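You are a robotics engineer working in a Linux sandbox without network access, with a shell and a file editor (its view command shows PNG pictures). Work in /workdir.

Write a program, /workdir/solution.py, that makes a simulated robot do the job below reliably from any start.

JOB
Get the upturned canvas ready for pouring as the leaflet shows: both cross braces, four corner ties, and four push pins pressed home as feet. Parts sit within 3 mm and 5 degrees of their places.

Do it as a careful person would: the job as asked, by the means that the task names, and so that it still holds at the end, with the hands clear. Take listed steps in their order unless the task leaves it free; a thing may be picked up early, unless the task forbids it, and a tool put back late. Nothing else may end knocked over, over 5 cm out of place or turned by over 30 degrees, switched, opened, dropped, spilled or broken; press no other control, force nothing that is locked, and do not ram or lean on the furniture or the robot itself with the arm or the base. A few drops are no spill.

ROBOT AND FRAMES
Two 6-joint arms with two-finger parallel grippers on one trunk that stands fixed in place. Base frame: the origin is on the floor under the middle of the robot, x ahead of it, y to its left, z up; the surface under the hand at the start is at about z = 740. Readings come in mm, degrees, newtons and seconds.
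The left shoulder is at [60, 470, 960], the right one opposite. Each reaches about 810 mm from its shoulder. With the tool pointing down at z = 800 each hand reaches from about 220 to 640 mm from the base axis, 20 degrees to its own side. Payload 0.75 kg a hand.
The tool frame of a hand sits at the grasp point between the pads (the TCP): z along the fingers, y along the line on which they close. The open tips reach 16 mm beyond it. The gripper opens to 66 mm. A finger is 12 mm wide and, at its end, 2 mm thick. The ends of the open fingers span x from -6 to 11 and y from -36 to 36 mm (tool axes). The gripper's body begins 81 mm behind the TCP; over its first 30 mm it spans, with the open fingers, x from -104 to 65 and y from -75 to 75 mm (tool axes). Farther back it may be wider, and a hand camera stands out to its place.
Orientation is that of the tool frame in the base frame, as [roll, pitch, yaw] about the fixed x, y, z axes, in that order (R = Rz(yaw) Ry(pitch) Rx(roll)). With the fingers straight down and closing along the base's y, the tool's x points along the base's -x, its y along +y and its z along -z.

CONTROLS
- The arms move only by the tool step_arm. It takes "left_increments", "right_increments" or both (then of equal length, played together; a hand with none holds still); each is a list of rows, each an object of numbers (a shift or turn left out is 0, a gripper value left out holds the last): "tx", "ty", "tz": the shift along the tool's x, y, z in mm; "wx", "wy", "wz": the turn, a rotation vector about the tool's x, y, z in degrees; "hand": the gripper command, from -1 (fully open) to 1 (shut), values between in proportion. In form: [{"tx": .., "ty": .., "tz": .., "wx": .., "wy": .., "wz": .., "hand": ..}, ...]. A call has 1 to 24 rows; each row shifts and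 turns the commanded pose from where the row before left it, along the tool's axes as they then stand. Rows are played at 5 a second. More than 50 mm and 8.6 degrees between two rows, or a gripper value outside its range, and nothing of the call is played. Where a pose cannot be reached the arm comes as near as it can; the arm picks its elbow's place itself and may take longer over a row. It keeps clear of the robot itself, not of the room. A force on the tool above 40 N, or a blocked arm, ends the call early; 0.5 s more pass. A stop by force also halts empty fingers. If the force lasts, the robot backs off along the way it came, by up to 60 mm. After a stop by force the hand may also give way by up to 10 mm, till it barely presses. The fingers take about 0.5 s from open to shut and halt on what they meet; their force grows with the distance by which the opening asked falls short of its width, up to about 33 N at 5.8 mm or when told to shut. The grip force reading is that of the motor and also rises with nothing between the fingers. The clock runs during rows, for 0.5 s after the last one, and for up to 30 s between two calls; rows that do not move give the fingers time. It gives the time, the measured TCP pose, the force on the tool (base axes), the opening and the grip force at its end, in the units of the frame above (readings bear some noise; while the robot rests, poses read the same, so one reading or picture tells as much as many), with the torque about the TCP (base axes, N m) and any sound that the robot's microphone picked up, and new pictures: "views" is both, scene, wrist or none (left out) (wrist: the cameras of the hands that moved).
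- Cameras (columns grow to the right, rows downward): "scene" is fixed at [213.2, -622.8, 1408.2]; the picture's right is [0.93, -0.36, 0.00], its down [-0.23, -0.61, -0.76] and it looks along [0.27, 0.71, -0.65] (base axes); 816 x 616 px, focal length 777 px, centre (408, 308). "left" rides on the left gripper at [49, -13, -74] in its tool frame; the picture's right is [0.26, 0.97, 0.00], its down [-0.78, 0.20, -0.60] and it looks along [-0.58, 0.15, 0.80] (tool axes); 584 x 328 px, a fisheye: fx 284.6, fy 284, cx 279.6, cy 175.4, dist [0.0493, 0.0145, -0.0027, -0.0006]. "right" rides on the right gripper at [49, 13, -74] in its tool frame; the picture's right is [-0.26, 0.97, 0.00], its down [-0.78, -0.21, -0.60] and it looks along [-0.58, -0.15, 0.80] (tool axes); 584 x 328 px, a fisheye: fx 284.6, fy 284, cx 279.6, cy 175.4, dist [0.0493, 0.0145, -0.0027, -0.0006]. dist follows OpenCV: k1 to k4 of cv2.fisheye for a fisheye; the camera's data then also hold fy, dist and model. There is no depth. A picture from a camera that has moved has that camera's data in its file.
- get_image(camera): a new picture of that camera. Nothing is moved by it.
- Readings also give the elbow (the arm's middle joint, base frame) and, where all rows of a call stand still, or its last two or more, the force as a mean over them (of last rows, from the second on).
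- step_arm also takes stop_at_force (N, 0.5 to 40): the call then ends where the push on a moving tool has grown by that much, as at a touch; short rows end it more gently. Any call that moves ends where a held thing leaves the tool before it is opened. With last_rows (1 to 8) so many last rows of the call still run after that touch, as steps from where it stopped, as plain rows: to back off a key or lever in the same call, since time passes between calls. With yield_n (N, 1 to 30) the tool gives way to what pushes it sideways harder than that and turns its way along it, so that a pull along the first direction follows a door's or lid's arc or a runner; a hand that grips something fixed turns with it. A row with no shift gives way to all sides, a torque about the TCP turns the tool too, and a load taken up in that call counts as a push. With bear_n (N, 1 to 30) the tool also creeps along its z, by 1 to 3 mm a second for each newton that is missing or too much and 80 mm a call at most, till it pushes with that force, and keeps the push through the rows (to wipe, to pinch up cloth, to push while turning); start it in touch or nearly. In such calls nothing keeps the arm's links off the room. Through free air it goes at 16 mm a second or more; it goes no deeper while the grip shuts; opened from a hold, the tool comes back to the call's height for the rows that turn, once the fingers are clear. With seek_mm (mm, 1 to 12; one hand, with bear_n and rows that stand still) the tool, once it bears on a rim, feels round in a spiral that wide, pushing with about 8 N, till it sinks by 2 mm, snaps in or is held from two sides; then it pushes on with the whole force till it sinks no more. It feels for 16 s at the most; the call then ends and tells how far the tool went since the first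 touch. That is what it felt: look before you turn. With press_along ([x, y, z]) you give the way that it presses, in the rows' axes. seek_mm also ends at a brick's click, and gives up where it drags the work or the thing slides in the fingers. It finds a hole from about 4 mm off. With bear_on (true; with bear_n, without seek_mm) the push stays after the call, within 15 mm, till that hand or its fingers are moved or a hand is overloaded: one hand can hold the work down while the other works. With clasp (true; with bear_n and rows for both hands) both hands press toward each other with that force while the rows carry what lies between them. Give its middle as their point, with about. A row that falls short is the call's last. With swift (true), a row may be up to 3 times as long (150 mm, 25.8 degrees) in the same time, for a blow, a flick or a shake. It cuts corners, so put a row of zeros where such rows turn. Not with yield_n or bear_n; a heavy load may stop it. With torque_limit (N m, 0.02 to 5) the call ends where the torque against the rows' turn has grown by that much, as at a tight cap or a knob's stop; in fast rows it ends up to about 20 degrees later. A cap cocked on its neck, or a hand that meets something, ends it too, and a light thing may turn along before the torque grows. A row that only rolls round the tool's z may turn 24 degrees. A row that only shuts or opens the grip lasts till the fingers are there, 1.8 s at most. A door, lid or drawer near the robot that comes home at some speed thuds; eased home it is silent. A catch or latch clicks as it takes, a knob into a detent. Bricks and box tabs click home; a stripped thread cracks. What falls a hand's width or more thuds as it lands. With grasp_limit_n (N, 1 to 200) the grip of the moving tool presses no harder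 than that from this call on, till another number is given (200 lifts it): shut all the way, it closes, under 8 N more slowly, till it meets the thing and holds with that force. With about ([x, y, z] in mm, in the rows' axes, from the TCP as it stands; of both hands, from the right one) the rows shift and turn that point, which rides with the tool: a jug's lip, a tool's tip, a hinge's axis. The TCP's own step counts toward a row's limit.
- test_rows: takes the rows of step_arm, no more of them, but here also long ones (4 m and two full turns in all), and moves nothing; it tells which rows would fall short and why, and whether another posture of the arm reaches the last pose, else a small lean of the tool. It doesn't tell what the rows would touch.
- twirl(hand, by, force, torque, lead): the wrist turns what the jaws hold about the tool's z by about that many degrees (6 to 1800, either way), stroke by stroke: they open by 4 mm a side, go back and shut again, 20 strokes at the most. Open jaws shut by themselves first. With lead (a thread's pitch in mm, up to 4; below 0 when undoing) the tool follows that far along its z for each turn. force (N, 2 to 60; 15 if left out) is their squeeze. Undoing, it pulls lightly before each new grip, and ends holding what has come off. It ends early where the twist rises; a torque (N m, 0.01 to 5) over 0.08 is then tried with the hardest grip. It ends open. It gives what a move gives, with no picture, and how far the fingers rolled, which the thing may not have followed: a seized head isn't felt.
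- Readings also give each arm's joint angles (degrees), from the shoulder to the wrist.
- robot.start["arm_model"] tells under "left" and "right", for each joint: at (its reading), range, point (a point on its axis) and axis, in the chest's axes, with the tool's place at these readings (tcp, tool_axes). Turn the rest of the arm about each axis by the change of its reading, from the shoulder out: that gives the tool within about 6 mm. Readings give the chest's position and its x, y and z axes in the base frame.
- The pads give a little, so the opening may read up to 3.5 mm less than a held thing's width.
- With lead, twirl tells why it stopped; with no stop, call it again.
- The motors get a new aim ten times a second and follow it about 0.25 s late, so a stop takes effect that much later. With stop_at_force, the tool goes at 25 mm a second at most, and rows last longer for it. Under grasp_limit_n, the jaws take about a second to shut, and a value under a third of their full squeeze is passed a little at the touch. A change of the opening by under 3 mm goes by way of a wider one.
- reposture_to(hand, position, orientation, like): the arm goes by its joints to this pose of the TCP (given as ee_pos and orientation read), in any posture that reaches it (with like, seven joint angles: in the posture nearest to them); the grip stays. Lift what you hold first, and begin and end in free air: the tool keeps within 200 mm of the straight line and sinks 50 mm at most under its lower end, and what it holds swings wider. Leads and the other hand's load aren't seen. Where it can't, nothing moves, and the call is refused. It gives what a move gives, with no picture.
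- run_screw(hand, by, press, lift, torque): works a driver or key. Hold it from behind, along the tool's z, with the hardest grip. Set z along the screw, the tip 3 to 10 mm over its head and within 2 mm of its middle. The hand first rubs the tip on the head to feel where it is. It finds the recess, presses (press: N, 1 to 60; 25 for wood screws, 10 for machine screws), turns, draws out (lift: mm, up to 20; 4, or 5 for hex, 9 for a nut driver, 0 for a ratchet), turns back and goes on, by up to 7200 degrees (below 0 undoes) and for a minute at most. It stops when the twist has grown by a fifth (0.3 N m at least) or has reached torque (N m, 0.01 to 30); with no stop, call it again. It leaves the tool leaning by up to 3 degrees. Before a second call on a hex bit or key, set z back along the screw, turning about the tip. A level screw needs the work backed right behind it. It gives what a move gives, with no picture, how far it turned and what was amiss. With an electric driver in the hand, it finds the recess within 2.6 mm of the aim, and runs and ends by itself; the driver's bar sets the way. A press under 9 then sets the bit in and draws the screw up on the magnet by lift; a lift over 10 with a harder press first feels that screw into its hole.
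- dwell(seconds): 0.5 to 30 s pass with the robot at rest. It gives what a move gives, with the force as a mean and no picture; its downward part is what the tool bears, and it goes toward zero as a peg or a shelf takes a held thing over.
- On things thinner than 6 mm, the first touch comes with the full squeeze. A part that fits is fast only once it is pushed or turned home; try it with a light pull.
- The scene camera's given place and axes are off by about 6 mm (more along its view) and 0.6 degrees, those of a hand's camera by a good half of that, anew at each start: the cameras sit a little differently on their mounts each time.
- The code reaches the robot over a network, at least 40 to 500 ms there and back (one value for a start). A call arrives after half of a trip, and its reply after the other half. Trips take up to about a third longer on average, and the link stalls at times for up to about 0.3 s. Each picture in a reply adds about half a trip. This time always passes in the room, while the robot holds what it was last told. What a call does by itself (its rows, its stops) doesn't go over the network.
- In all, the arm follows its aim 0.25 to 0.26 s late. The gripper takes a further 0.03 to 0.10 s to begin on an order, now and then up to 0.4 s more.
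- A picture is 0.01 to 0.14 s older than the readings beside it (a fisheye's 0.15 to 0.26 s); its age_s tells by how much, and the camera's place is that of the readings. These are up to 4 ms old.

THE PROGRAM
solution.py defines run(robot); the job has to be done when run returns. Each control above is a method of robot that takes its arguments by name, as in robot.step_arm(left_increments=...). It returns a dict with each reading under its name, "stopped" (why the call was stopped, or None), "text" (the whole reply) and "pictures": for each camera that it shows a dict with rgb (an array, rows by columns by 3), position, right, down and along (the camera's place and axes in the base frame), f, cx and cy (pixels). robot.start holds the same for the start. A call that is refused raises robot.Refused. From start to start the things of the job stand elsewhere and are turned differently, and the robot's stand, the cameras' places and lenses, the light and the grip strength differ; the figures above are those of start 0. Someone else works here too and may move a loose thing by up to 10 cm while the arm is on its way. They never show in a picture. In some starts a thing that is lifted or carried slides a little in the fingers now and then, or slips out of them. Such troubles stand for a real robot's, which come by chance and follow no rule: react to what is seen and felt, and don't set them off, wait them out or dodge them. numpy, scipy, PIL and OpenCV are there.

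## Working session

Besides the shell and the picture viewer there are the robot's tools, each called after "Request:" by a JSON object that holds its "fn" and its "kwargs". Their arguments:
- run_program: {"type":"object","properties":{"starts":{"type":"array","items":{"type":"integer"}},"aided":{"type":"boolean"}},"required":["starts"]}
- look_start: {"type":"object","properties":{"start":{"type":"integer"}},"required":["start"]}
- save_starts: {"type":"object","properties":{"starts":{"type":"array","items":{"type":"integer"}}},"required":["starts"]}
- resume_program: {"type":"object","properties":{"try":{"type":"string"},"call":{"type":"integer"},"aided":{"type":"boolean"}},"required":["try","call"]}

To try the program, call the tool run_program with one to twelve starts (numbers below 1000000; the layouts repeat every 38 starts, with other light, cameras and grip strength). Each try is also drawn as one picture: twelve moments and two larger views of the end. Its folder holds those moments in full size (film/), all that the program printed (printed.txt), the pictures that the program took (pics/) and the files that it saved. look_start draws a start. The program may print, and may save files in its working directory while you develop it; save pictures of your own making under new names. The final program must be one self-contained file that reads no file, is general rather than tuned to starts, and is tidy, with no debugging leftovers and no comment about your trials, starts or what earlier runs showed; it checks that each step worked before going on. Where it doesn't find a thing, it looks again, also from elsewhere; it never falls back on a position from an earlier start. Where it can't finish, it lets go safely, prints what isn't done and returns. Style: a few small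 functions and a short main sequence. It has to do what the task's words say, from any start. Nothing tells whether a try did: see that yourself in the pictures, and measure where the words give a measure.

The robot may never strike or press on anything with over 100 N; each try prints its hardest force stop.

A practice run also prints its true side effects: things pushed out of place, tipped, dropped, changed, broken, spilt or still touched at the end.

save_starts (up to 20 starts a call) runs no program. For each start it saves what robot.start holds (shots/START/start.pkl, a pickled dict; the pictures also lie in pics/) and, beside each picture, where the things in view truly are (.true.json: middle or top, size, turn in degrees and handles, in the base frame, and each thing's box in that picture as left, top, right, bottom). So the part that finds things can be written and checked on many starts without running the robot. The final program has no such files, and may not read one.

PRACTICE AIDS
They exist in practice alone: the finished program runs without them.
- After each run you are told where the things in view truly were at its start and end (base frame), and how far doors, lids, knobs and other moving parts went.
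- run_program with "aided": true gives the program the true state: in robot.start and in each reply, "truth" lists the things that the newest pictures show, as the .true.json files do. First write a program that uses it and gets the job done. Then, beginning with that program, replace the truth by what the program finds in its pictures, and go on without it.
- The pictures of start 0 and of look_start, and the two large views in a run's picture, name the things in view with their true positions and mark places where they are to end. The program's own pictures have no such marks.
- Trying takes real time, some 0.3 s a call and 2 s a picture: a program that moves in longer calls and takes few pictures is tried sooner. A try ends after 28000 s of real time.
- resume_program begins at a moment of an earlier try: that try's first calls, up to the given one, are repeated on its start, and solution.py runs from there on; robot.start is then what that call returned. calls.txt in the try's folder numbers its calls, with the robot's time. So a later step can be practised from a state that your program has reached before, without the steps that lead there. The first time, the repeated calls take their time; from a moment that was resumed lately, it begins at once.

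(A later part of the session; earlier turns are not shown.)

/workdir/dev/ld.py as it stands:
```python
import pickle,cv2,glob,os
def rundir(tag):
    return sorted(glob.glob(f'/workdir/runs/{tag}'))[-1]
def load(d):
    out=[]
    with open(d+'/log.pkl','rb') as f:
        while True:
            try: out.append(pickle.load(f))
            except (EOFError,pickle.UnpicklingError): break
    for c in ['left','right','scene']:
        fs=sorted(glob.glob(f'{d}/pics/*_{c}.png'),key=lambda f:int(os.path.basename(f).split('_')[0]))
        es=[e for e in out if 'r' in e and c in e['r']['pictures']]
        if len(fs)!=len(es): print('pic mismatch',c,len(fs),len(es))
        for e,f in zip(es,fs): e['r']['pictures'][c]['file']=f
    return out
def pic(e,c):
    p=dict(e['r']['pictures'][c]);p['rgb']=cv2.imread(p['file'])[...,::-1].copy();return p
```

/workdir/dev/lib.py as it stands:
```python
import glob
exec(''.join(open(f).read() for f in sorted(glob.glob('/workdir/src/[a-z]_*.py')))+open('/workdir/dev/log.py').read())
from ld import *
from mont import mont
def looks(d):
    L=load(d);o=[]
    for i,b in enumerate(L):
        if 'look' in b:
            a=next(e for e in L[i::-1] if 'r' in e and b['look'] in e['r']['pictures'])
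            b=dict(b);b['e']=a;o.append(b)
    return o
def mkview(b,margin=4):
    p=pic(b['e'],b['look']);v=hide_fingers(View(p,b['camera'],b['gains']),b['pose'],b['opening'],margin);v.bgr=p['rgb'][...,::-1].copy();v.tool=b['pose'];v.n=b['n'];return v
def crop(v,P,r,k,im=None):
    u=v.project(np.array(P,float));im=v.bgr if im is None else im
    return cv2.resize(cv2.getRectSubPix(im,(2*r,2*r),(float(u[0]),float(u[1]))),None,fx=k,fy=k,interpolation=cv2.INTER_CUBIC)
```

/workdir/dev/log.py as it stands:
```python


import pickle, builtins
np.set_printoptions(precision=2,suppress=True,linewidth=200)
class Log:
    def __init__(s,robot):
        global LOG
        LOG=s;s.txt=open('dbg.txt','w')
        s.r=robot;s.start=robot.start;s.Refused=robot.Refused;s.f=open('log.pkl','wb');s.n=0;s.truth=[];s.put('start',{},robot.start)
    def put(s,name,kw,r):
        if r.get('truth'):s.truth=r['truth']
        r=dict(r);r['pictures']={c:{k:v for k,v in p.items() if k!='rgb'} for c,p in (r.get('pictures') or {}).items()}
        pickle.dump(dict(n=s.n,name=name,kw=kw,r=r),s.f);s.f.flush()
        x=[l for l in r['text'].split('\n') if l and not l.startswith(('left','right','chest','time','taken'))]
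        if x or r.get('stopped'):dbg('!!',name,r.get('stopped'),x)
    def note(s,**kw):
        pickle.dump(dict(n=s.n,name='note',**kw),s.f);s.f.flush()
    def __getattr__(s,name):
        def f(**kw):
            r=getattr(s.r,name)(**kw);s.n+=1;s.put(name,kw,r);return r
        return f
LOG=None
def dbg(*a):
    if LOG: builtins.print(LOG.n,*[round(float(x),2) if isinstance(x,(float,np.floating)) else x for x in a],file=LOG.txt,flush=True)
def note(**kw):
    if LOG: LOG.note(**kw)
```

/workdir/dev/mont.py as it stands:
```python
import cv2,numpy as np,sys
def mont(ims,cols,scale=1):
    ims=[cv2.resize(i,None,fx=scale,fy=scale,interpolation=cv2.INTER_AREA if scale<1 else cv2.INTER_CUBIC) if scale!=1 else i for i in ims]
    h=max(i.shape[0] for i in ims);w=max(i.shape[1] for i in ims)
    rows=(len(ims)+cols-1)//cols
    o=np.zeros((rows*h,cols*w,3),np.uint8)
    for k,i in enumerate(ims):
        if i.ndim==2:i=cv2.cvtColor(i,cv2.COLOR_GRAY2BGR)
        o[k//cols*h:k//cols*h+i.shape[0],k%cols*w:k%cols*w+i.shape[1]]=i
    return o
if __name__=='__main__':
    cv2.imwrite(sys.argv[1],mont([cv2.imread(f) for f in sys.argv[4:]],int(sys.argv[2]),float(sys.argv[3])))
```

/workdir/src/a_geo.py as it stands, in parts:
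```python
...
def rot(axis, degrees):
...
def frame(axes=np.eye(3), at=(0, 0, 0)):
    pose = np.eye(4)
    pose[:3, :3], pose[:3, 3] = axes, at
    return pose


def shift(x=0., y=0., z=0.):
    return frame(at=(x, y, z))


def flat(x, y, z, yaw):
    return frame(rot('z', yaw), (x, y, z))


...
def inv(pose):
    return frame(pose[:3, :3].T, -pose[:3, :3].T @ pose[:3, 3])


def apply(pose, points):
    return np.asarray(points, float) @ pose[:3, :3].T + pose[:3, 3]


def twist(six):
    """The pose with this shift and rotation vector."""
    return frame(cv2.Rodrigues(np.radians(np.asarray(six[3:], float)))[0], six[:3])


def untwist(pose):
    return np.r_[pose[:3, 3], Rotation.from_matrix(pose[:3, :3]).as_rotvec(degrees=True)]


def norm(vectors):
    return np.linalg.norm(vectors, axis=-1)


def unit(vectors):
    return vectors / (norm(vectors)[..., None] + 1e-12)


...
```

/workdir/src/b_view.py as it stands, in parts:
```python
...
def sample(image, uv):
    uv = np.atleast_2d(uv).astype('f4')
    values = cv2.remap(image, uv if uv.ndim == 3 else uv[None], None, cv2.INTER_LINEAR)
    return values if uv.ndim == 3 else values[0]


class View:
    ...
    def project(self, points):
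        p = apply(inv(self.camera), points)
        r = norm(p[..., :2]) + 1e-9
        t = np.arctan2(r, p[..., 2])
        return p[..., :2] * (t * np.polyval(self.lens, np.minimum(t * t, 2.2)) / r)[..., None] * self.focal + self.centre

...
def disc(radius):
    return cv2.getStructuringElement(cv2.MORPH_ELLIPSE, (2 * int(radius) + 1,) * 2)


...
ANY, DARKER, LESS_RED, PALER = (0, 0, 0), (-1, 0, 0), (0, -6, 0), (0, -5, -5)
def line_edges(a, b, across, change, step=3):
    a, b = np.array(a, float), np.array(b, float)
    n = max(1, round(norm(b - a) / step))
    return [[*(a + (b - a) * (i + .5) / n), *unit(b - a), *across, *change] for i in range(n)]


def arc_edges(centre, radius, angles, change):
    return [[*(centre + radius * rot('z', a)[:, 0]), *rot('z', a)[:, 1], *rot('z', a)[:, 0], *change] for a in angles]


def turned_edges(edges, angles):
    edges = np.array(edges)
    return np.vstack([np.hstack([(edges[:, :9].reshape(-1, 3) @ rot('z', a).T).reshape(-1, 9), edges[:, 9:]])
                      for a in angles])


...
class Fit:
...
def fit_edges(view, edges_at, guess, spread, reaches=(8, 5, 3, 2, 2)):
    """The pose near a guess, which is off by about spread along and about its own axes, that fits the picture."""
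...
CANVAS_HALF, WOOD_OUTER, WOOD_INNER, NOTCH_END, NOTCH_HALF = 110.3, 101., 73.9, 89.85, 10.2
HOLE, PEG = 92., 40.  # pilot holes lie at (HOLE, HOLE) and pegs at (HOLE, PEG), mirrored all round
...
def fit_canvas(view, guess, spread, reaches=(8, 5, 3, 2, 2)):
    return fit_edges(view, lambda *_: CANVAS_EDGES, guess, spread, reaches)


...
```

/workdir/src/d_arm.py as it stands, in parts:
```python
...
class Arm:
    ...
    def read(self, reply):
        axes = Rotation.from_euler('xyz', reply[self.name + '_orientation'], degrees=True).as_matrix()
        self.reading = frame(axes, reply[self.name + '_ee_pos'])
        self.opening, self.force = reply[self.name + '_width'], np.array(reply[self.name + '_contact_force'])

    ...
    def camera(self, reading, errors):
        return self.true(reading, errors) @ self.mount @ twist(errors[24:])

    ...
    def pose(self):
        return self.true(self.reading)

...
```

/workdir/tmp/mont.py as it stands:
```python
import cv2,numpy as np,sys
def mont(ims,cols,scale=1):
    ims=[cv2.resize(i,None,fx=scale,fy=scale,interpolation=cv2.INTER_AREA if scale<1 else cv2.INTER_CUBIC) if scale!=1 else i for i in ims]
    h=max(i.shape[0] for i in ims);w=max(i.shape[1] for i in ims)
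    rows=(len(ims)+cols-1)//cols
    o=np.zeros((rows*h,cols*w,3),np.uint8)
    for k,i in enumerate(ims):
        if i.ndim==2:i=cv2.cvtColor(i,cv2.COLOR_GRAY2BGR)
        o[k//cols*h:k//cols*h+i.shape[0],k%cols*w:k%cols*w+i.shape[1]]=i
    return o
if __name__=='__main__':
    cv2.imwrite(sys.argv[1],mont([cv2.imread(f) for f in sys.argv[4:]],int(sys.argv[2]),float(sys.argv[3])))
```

View /workdir/tmp/a.jpg

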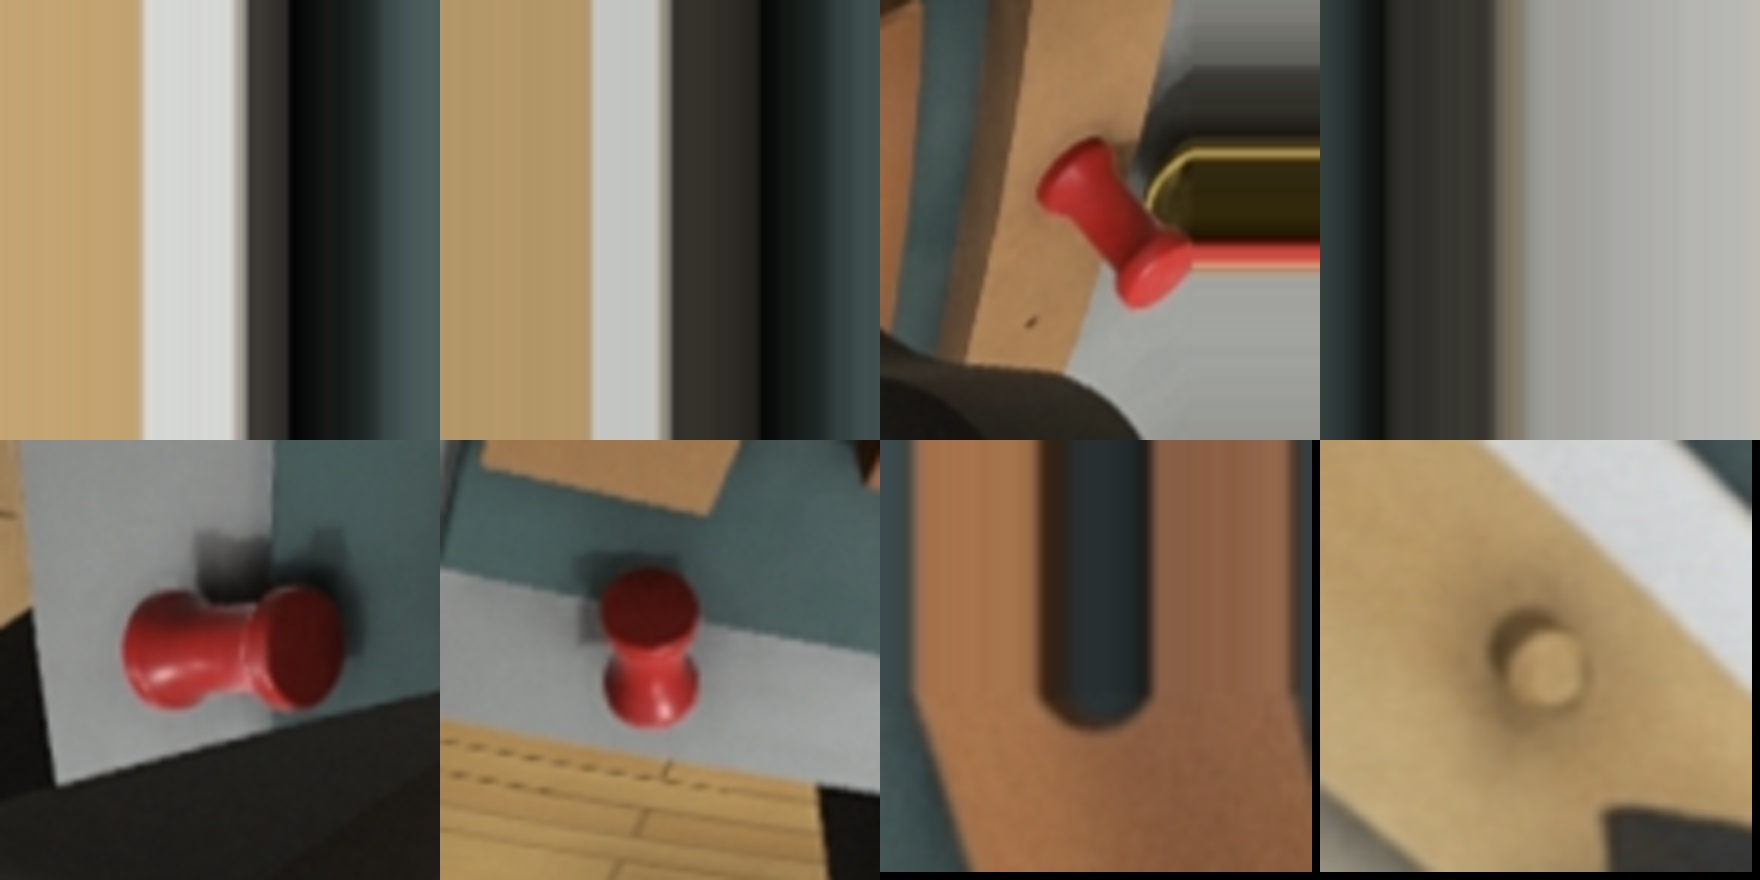

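```bash
cd /workdir/dev; python3 - <<'E'
from lib import *
d=rundir('*start16');V=[mkview(b) for b in looks(d)[18:]]
T=load(d)[0]['r']['truth']
W=flat(444.31,40.8,0,-1.41)@shift(-435,-52)
P=[]
for t in T:
    if 'pin' in t['name'] and t['centre'][0]<500:P+=[t['centre']]*2
    if 'brace' in t['name']:P+=[t['centre']]
def pl(v,T,h,n=440):
    x,y=np.meshgrid(*[np.linspace(-h,h,n,endpoint=False)]*2)
    return cv2.remap(v.bgr,v.project(apply(T,np.dstack([x,y,0*x]))).astype('f4'),None,cv2.INTER_CUBIC)
ims=[crop(v,apply(W,p),55,4) for v,p in list(zip(V,P))[2:5]]
ims.append(pl(V[0],W@shift(435,198,756),22))
ims.append(pl(V[15],W@flat(461,-146,755,91),55))
for v,s in [(V[17],(-92,-40)),(V[17],(-40,-92))]:
    f=fit_canvas(v,W@flat(435,52,764,0),[2,2,2,.5,.5,.5]);print(f.share,untwist(f.pose),apply(inv(f.pose),v.camera[:3,3]))
    ims.append(pl(v,f.pose@shift(*s,8 if s[0]==-92 else 0),11))
v=mkview(looks(d)[8]);f=fit_canvas(v,W@flat(435,52,764,0),[2,2,2,.5,.5,.5])
ims.append(pl(v,f.pose@shift(92,92,0),11))
cv2.imwrite('../tmp/a.jpg',mont(ims,4))
E
```

```text
0.8918032786885246 [444.45  41.31 764.3    0.06  -0.05  -1.49] [-98.32 -88.99 121.1 ]
0.8918032786885246 [444.45  41.31 764.3    0.06  -0.05  -1.49] [-98.32 -88.99 121.1 ]
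```

View /workdir/tmp/a.jpg

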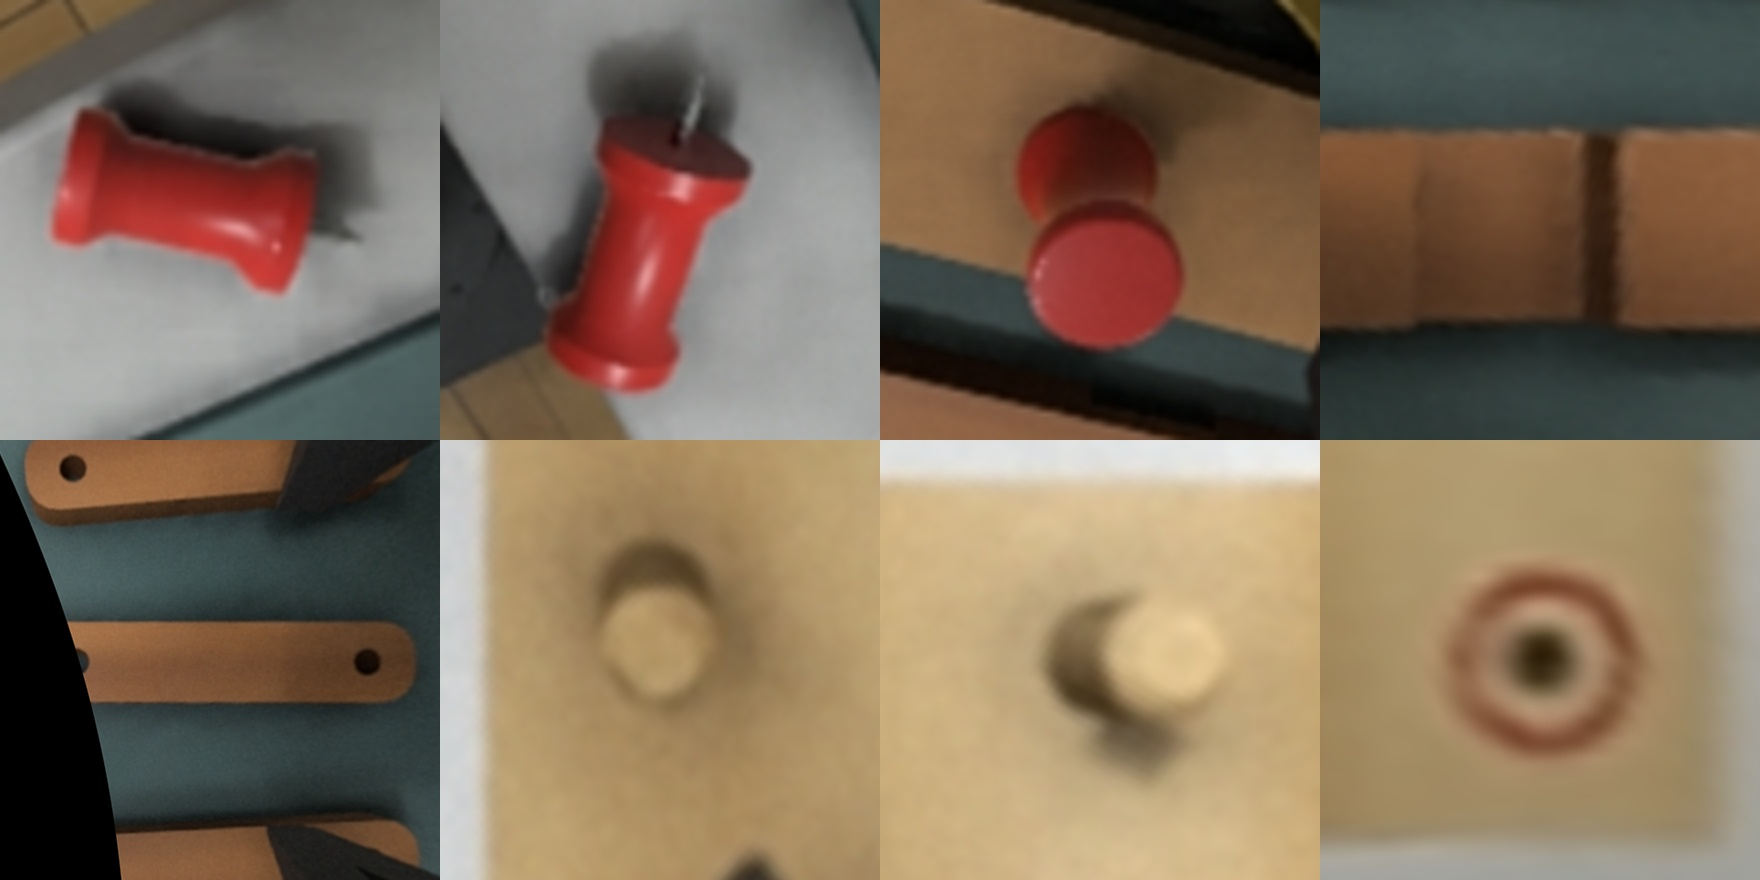

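```bash
cd /workdir; cat > src/c_parts.py <<'E'
# ---------------------------------------------------------------- braces and ties

BAR_WIDTH, TIE_HOLE = 20., (HOLE - PEG) / np.sqrt(2)
HALF_SIZE = {'lower brace': (89.5, 10, 5), 'upper brace': (89.5, 10, 5), 'tie': (48.8, 10, 4.5), 'pin': (9, 9, 15)}


def bar_outline(kind):
    """The rim of a bar's top face, and the marks on that face."""
    x, y, z = HALF_SIZE[kind]
    r = 9 if kind == 'tie' else .5
    gap = NOTCH_HALF + 1 if kind == 'lower brace' else 0
    rim = line_edges((x, r - y, z), (x, y - r, z), (1, 0, 0), LESS_RED, 1)
    for s in (-1, 1):
        rim += line_edges((gap, s * y, z), (x - r, s * y, z), (0, s, 0), LESS_RED, 2)
        if kind == 'tie':
            rim += arc_edges((x - r, s * (y - r), z), r, s * np.arange(7, 90, 12), LESS_RED)
    marks = {'tie': arc_edges((TIE_HOLE, 0, z), 3.2, range(0, 360, 15), np.negative(LESS_RED)),
             'lower brace': line_edges((NOTCH_HALF, -8, z), (NOTCH_HALF, 8, z), (1, 0, 0), ANY, 2), 'upper brace': rim[:1]}
    return turned_edges(rim, (0, 180)), turned_edges(marks[kind], (0, 180))


OUTLINES = {kind: bar_outline(kind) for kind in ('lower brace', 'upper brace', 'tie')}


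def fit_bar(view, kind, guess, spread, reaches=(12, 8, 5, 3, 2, 2)):
    rim, marks = OUTLINES[kind]
    foot = rim * [1, 1, -1, 1, 1, 1, 1, 1, 1, 0, 0, 0]

    def edges_at(view, pose):
        toward = unit(apply(inv(pose), view.camera[:3, 3]) - rim[:, :3])
        return np.vstack([rim, marks, foot[(toward * rim[:, 6:9]).sum(1) > .3][::2]])

    return fit_edges(view, edges_at, guess, spread, reaches)


# ---------------------------------------------------------------- push pins
# A pin's frame lies in the middle of its red body, with z from the needle to the head.

PIN_PROFILE = np.array([[-15, 9], [-12, 9], [-8, 6.3], [8, 6.3], [10.5, 8.5], [14, 8.5], [15, 7.5]])  # z, radius
NEEDLE_TIP = np.array([0, 0, -23.])


def pin_distances(profile):
    """Signed distance from a pin's body by z and radius, in steps of 0.1 mm."""
    z, r = np.mgrid[-60:60:.1, 0:60:.1]
    inside = (r < np.interp(z, *profile.T, left=0, right=0)).astype('u1')
    outer, inner = (cv2.distanceTransform(m, cv2.DIST_L2, cv2.DIST_MASK_PRECISE) for m in (1 - inside, inside))
    return (outer - inner) / 10


PIN_DISTANCES = pin_distances(PIN_PROFILE)


def ray_gaps(pose, origins, rays):
    """By how much each ray misses a pin; below zero it goes through."""
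    o, d = apply(inv(pose), origins), rays @ pose[:3, :3]
    o = (o - d * (o * d).sum(1)[:, None]).astype('f4')
    t = np.linspace(-17, 17, 60, dtype='f4')
    z = o[:, 2:] + t * d[:, 2:].astype('f4')
    r = np.sqrt(np.maximum((o * o).sum(1)[:, None] + t * t - z * z, 0))
    return cv2.remap(PIN_DISTANCES, r * 10, z * 10 + 600, cv2.INTER_LINEAR, borderMode=cv2.BORDER_REPLICATE).min(1)


def red_mask(view, zoom=1):
    redness = cv2.resize(view.red - 1.2 * abs(view.yellow), None, fx=zoom, fy=zoom)
    return cv2.morphologyEx((redness > .17).astype('u1'), cv2.MORPH_OPEN, disc(zoom))


def outline_rays(views, centre, radius):
    """Origins and directions of rays that graze something red near a point."""
    origins, rays = [], []
    for view in views:
        outlines, _ = cv2.findContours(red_mask(view, 2), cv2.RETR_EXTERNAL, cv2.CHAIN_APPROX_NONE)
        uv = (np.vstack([c[:, 0] for c in outlines] + [[[-9, -9]]]) - .5) / 2
        d = view.rays(uv)
        d = d[(sample(view.clear, uv) > .99) & (norm(np.cross(centre - view.camera[:3, 3], d)) < radius)]
        rays.append(d[::1 + len(d) // 130])
        origins.append(np.tile(view.camera[:3, 3], (len(rays[-1]), 1)))
    return np.vstack(origins), np.vstack(rays)


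def fit_pin(grazing, guess, spread, widths=(5, 5, 4, 3, 2, 1.5, 1, .7, .5, .5)):
    """The pin pose near a guess that the rays graze."""
    pose, prior = guess, np.diag(1 / np.square(spread))
    steps = np.array([.2, .2, .2, 1, 1, 1])
    information = np.zeros((6, 6))
    if not len(grazing[0]):
        return Fit(guess, information, 0, 0)
    for width in widths:
        gaps = ray_gaps(pose, *grazing)
        slopes = np.array([ray_gaps(pose @ twist(d), *grazing) - gaps for d in np.diag(steps)[:5]] + [0 * gaps])
        slopes /= steps[:, None]
        weighted = slopes / (width + gaps ** 2 / width) ** 2
        information = weighted @ slopes.T
        pose = pose @ twist(-np.linalg.solve(information + prior, weighted @ gaps + prior @ untwist(inv(guess) @ pose)))
    closeness = 1 / (1 + (ray_gaps(pose, *grazing) / .4) ** 2)
    return Fit(pose, information, closeness.sum(), closeness.mean())


def pin_pose(centre, azimuth, tilt):
    return frame(rot('z', azimuth) @ rot('y', tilt), centre)


E
cd dev; cat > p1.py <<'E'
from lib import *
import lib,time
d=rundir('007*start16');V=[mkview(b) for b in looks(d)[18:]]
W=flat(444.31,40.8,0,-1.41)@shift(-435,-52)
S=[]
for c,vs in [([268,136,749],V[2:4]),([409,296,770],V[4:6]),([294,275,751],V[6:8])]:
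    c=apply(W,c);g=outline_rays(vs,c,30);t=time.time()
    F=[fit_pin(g,pin_pose(c,a,t),[10]*3+[60]*3) for a,t in [(a,t) for a in range(0,360,60) for t in (90,)]+[(0,0),(0,180)]]
    F.sort(key=lambda f:-f.matched);print(time.time()-t,[(round(f.share,2),f.pose[:3,2].round(2)) for f in F[:5:2]],apply(inv(W),apply(F[0].pose,[0,0,-4])))
    S.append((g,F[0].pose))
def prof(x): return np.array([[-x[0],x[1]],[x[2],x[1]],[x[3],x[4]],[x[5],x[6]],[x[7],x[8]],[x[9],x[8]],[x[0],x[10]]])
def res(x):
    lib.PIN_DISTANCES=pin_distances(prof(x));return np.concatenate([ray_gaps(p@twist(np.r_[x[11+5*i:14+5*i],3*x[14+5*i:16+5*i],0]),*g) for i,(g,p) in enumerate(S)])
x=np.r_[15,9,-12,-8,6.3,8,6.3,10.5,8.5,14,7.5,np.zeros(15)]
for it in range(5):
    r=res(x);J=np.array([(res(x+e*.2)-res(x-e*.2))/.4 for e in np.eye(26)]).T;w=1/(1+(r/.3)**2)
    x=x-np.linalg.solve(J.T@(J*w[:,None])+.3*np.eye(26),J.T@(w*r));print(r.std(),np.median(abs(r)))
print(prof(x).tolist(),x[11:])
E
python3 p1.py
```

```text
0.1132967472076416 [(np.float32(0.49), array([0.71, 0.7 , 0.01])), (np.float32(0.45), array([-0.72, -0.7 ,  0.01])), (np.float32(0.2), array([ 0.26, -0.06, -0.96]))] [261.74 129.62 746.  ]
0.10097098350524902 [(np.float32(0.54), array([-0.04, -0.02, -1.  ])), (np.float32(0.24), array([-0.66, -0.74,  0.15])), (np.float32(0.21), array([ 0.96,  0.27, -0.11]))] [408.09 297.43 773.08]
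0.11030387878417969 [(np.float32(0.56), array([-0.97, -0.24, -0.05])), (np.float32(0.51), array([0.96, 0.24, 0.12])), (np.float32(0.21), array([-0.14, -0.23, -0.96]))] [298.93 277.11 748.8 ]
1.0017354 0.36240882
0.91260844 0.259375
0.88010347 0.225
0.8623669 0.196875
0.8538035 0.196875
[[-14.381794446261853, 8.174169976465606], [-11.348375290645686, 8.174169976465606], [-7.473656779898335, 5.793957437057565], [7.632522120625018, 5.753039234918942], [11.334239470033246, 8.438329027477677], [13.74447722958413, 8.438329027477677], [14.381794446261853, 8.604555557558259]] [-1.36  0.38 -0.21 -0.27  0.51  0.38 -0.08 -1.31 -0.13 -0.66 -1.73 -0.58 -0.84 -0.49  1.64]
```

```bash
cd /workdir; python3 - <<'E'
s=open('src/c_parts.py').read()
a=s.index('def red_mask');b=s.index('def fit_pin')
s=s[:a]+'''def red_mask(view):
    return cv2.morphologyEx((view.red - 1.2 * abs(view.yellow) > .16).astype('u1'), cv2.MORPH_OPEN, disc(1))


def red_outline(view):
    """Pixels, finely placed, on the outline of everything as red as a pin."""
    mask = red_mask(view)
    outlines, _ = cv2.findContours(mask, cv2.RETR_EXTERNAL, cv2.CHAIN_APPROX_NONE)
    uv = np.vstack([c[:, 0] for c in outlines] + [[[-9, -9]]])
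    soft = cv2.GaussianBlur(mask.astype('f4'), (0, 0), 1.5)
    outward = -unit(sample(np.dstack(np.gradient(soft)[::-1]), uv))
    steps = np.arange(-2.5, 3.6, .25)
    track = uv[:, None] + outward[:, None] * steps[:, None]
    redness = sample(view.colour, track) @ [0, 1, -1]
    drop = np.maximum(redness[:, :-4] - redness[:, 4:], 1e-3) ** 3
    uv = uv + outward * (drop @ steps[2:-2] / drop.sum(1))[:, None]
    return uv[sample(view.clear, track).min(1) > .99]


def outline_rays(views, centre, radius):
    """Origins and directions of rays that graze something red near a point."""
    origins, rays = [], []
    for view in views:
        d = view.rays(red_outline(view))
        d = d[norm(np.cross(centre - view.camera[:3, 3], d)) < radius]
        rays.append(d[::1 + len(d) // 250])
        origins.append(np.tile(view.camera[:3, 3], (len(rays[-1]), 1)))
    return np.vstack(origins), np.vstack(rays)


'''+s[b:]
open('src/c_parts.py','w').write(s)
E
cd dev; cat >> p1.py <<'E'
ims=[]
for i,(g,p) in enumerate(S):
    p=p@twist(np.r_[x[11+5*i:14+5*i],3*x[14+5*i:16+5*i],0])
    for v in V[2+2*i:4+2*i]:
        im=crop(v,p[:3,3],45,3);g=outline_rays([v],p[:3,3],30);r=ray_gaps(p,*g)
        for u,rr in zip((v.project(g[0]+100*g[1])-v.project(p[:3,3]))*3+134.5,r):
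            cv2.circle(im,tuple(u.round().astype(int).tolist()),0,(0,255,0) if abs(rr)<.25 else (255,0,0) if rr<0 else (0,255,255))
        ims.append(im)
cv2.imwrite('../tmp/a.png',mont(ims,6))
E
python3 p1.py
```

```text
0.14553427696228027 [(np.float32(0.58), array([0.7 , 0.71, 0.  ])), (np.float32(0.57), array([-0.71, -0.71,  0.03])), (np.float32(0.22), array([-0.24, -0.05,  0.97]))] [261.63 129.66 746.7 ]
0.12797880172729492 [(np.float32(0.68), array([0.01, 0.  , 1.  ])), (np.float32(0.24), array([ 0.41, -0.81, -0.42])), (np.float32(0.2), array([-0.92, -0.27, -0.3 ]))] [407.59 297.37 766.71]
0.14565420150756836 [(np.float32(0.7), array([0.96, 0.25, 0.12])), (np.float32(0.67), array([-0.96, -0.25, -0.11])), (np.float32(0.17), array([-0.14, -0.26, -0.96]))] [291.96 275.59 748.97]
0.71776766 0.25625
0.67145425 0.19610092
0.66798675 0.178125
0.6641827 0.1625
0.6691419 0.16710635
[[-14.600814865227948, 8.846784601080966], [-12.129102694656035, 8.846784601080966], [-7.48246217621958, 5.991474109638212], [7.385112991905298, 6.1084761871684075], [10.816907807430523, 8.35807018230916], [13.334374223995233, 8.35807018230916], [14.600814865227948, 7.822892165496022]] [-0.8   0.26 -0.03 -0.22 -0.24 -0.05 -0.06  0.31  0.06 -0.26 -0.86  0.29  0.22 -0.45 -1.12]
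```

View /workdir/tmp/a.png

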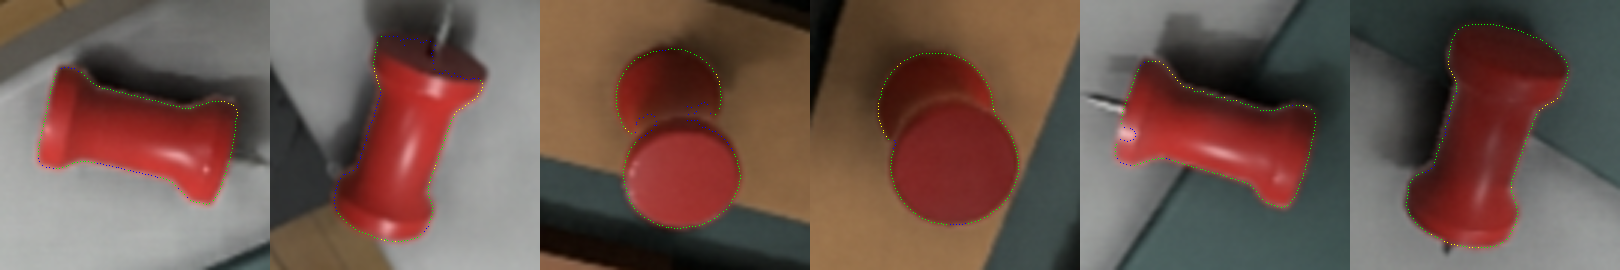

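```bash
cd /workdir && ls . src dev tmp runs | head -100 && wc -l src/*.py
```

```text
.:
dev
pics
runs
shots
solution.py
src
start0
tmp

dev:
c1.py
c2.py
cal.pkl
e1.py
e2.py
e3.py
kin.py
lay.py
ld.py
lib.py
log.py
mont.py
p1.py
show2.py
tq.py
v0.py

runs:
003_start5
004_start18
004_start5
005_start5
006_start5
007_start16

src:
a_geo.py
b_view.py
c_parts.py
d_arm.py
e_cal.py

tmp:
a.jpg
a.png
lay.py
mont.py
  105 src/a_geo.py
  191 src/b_view.py
  115 src/c_parts.py
  113 src/d_arm.py
   70 src/e_cal.py
  594 total
```

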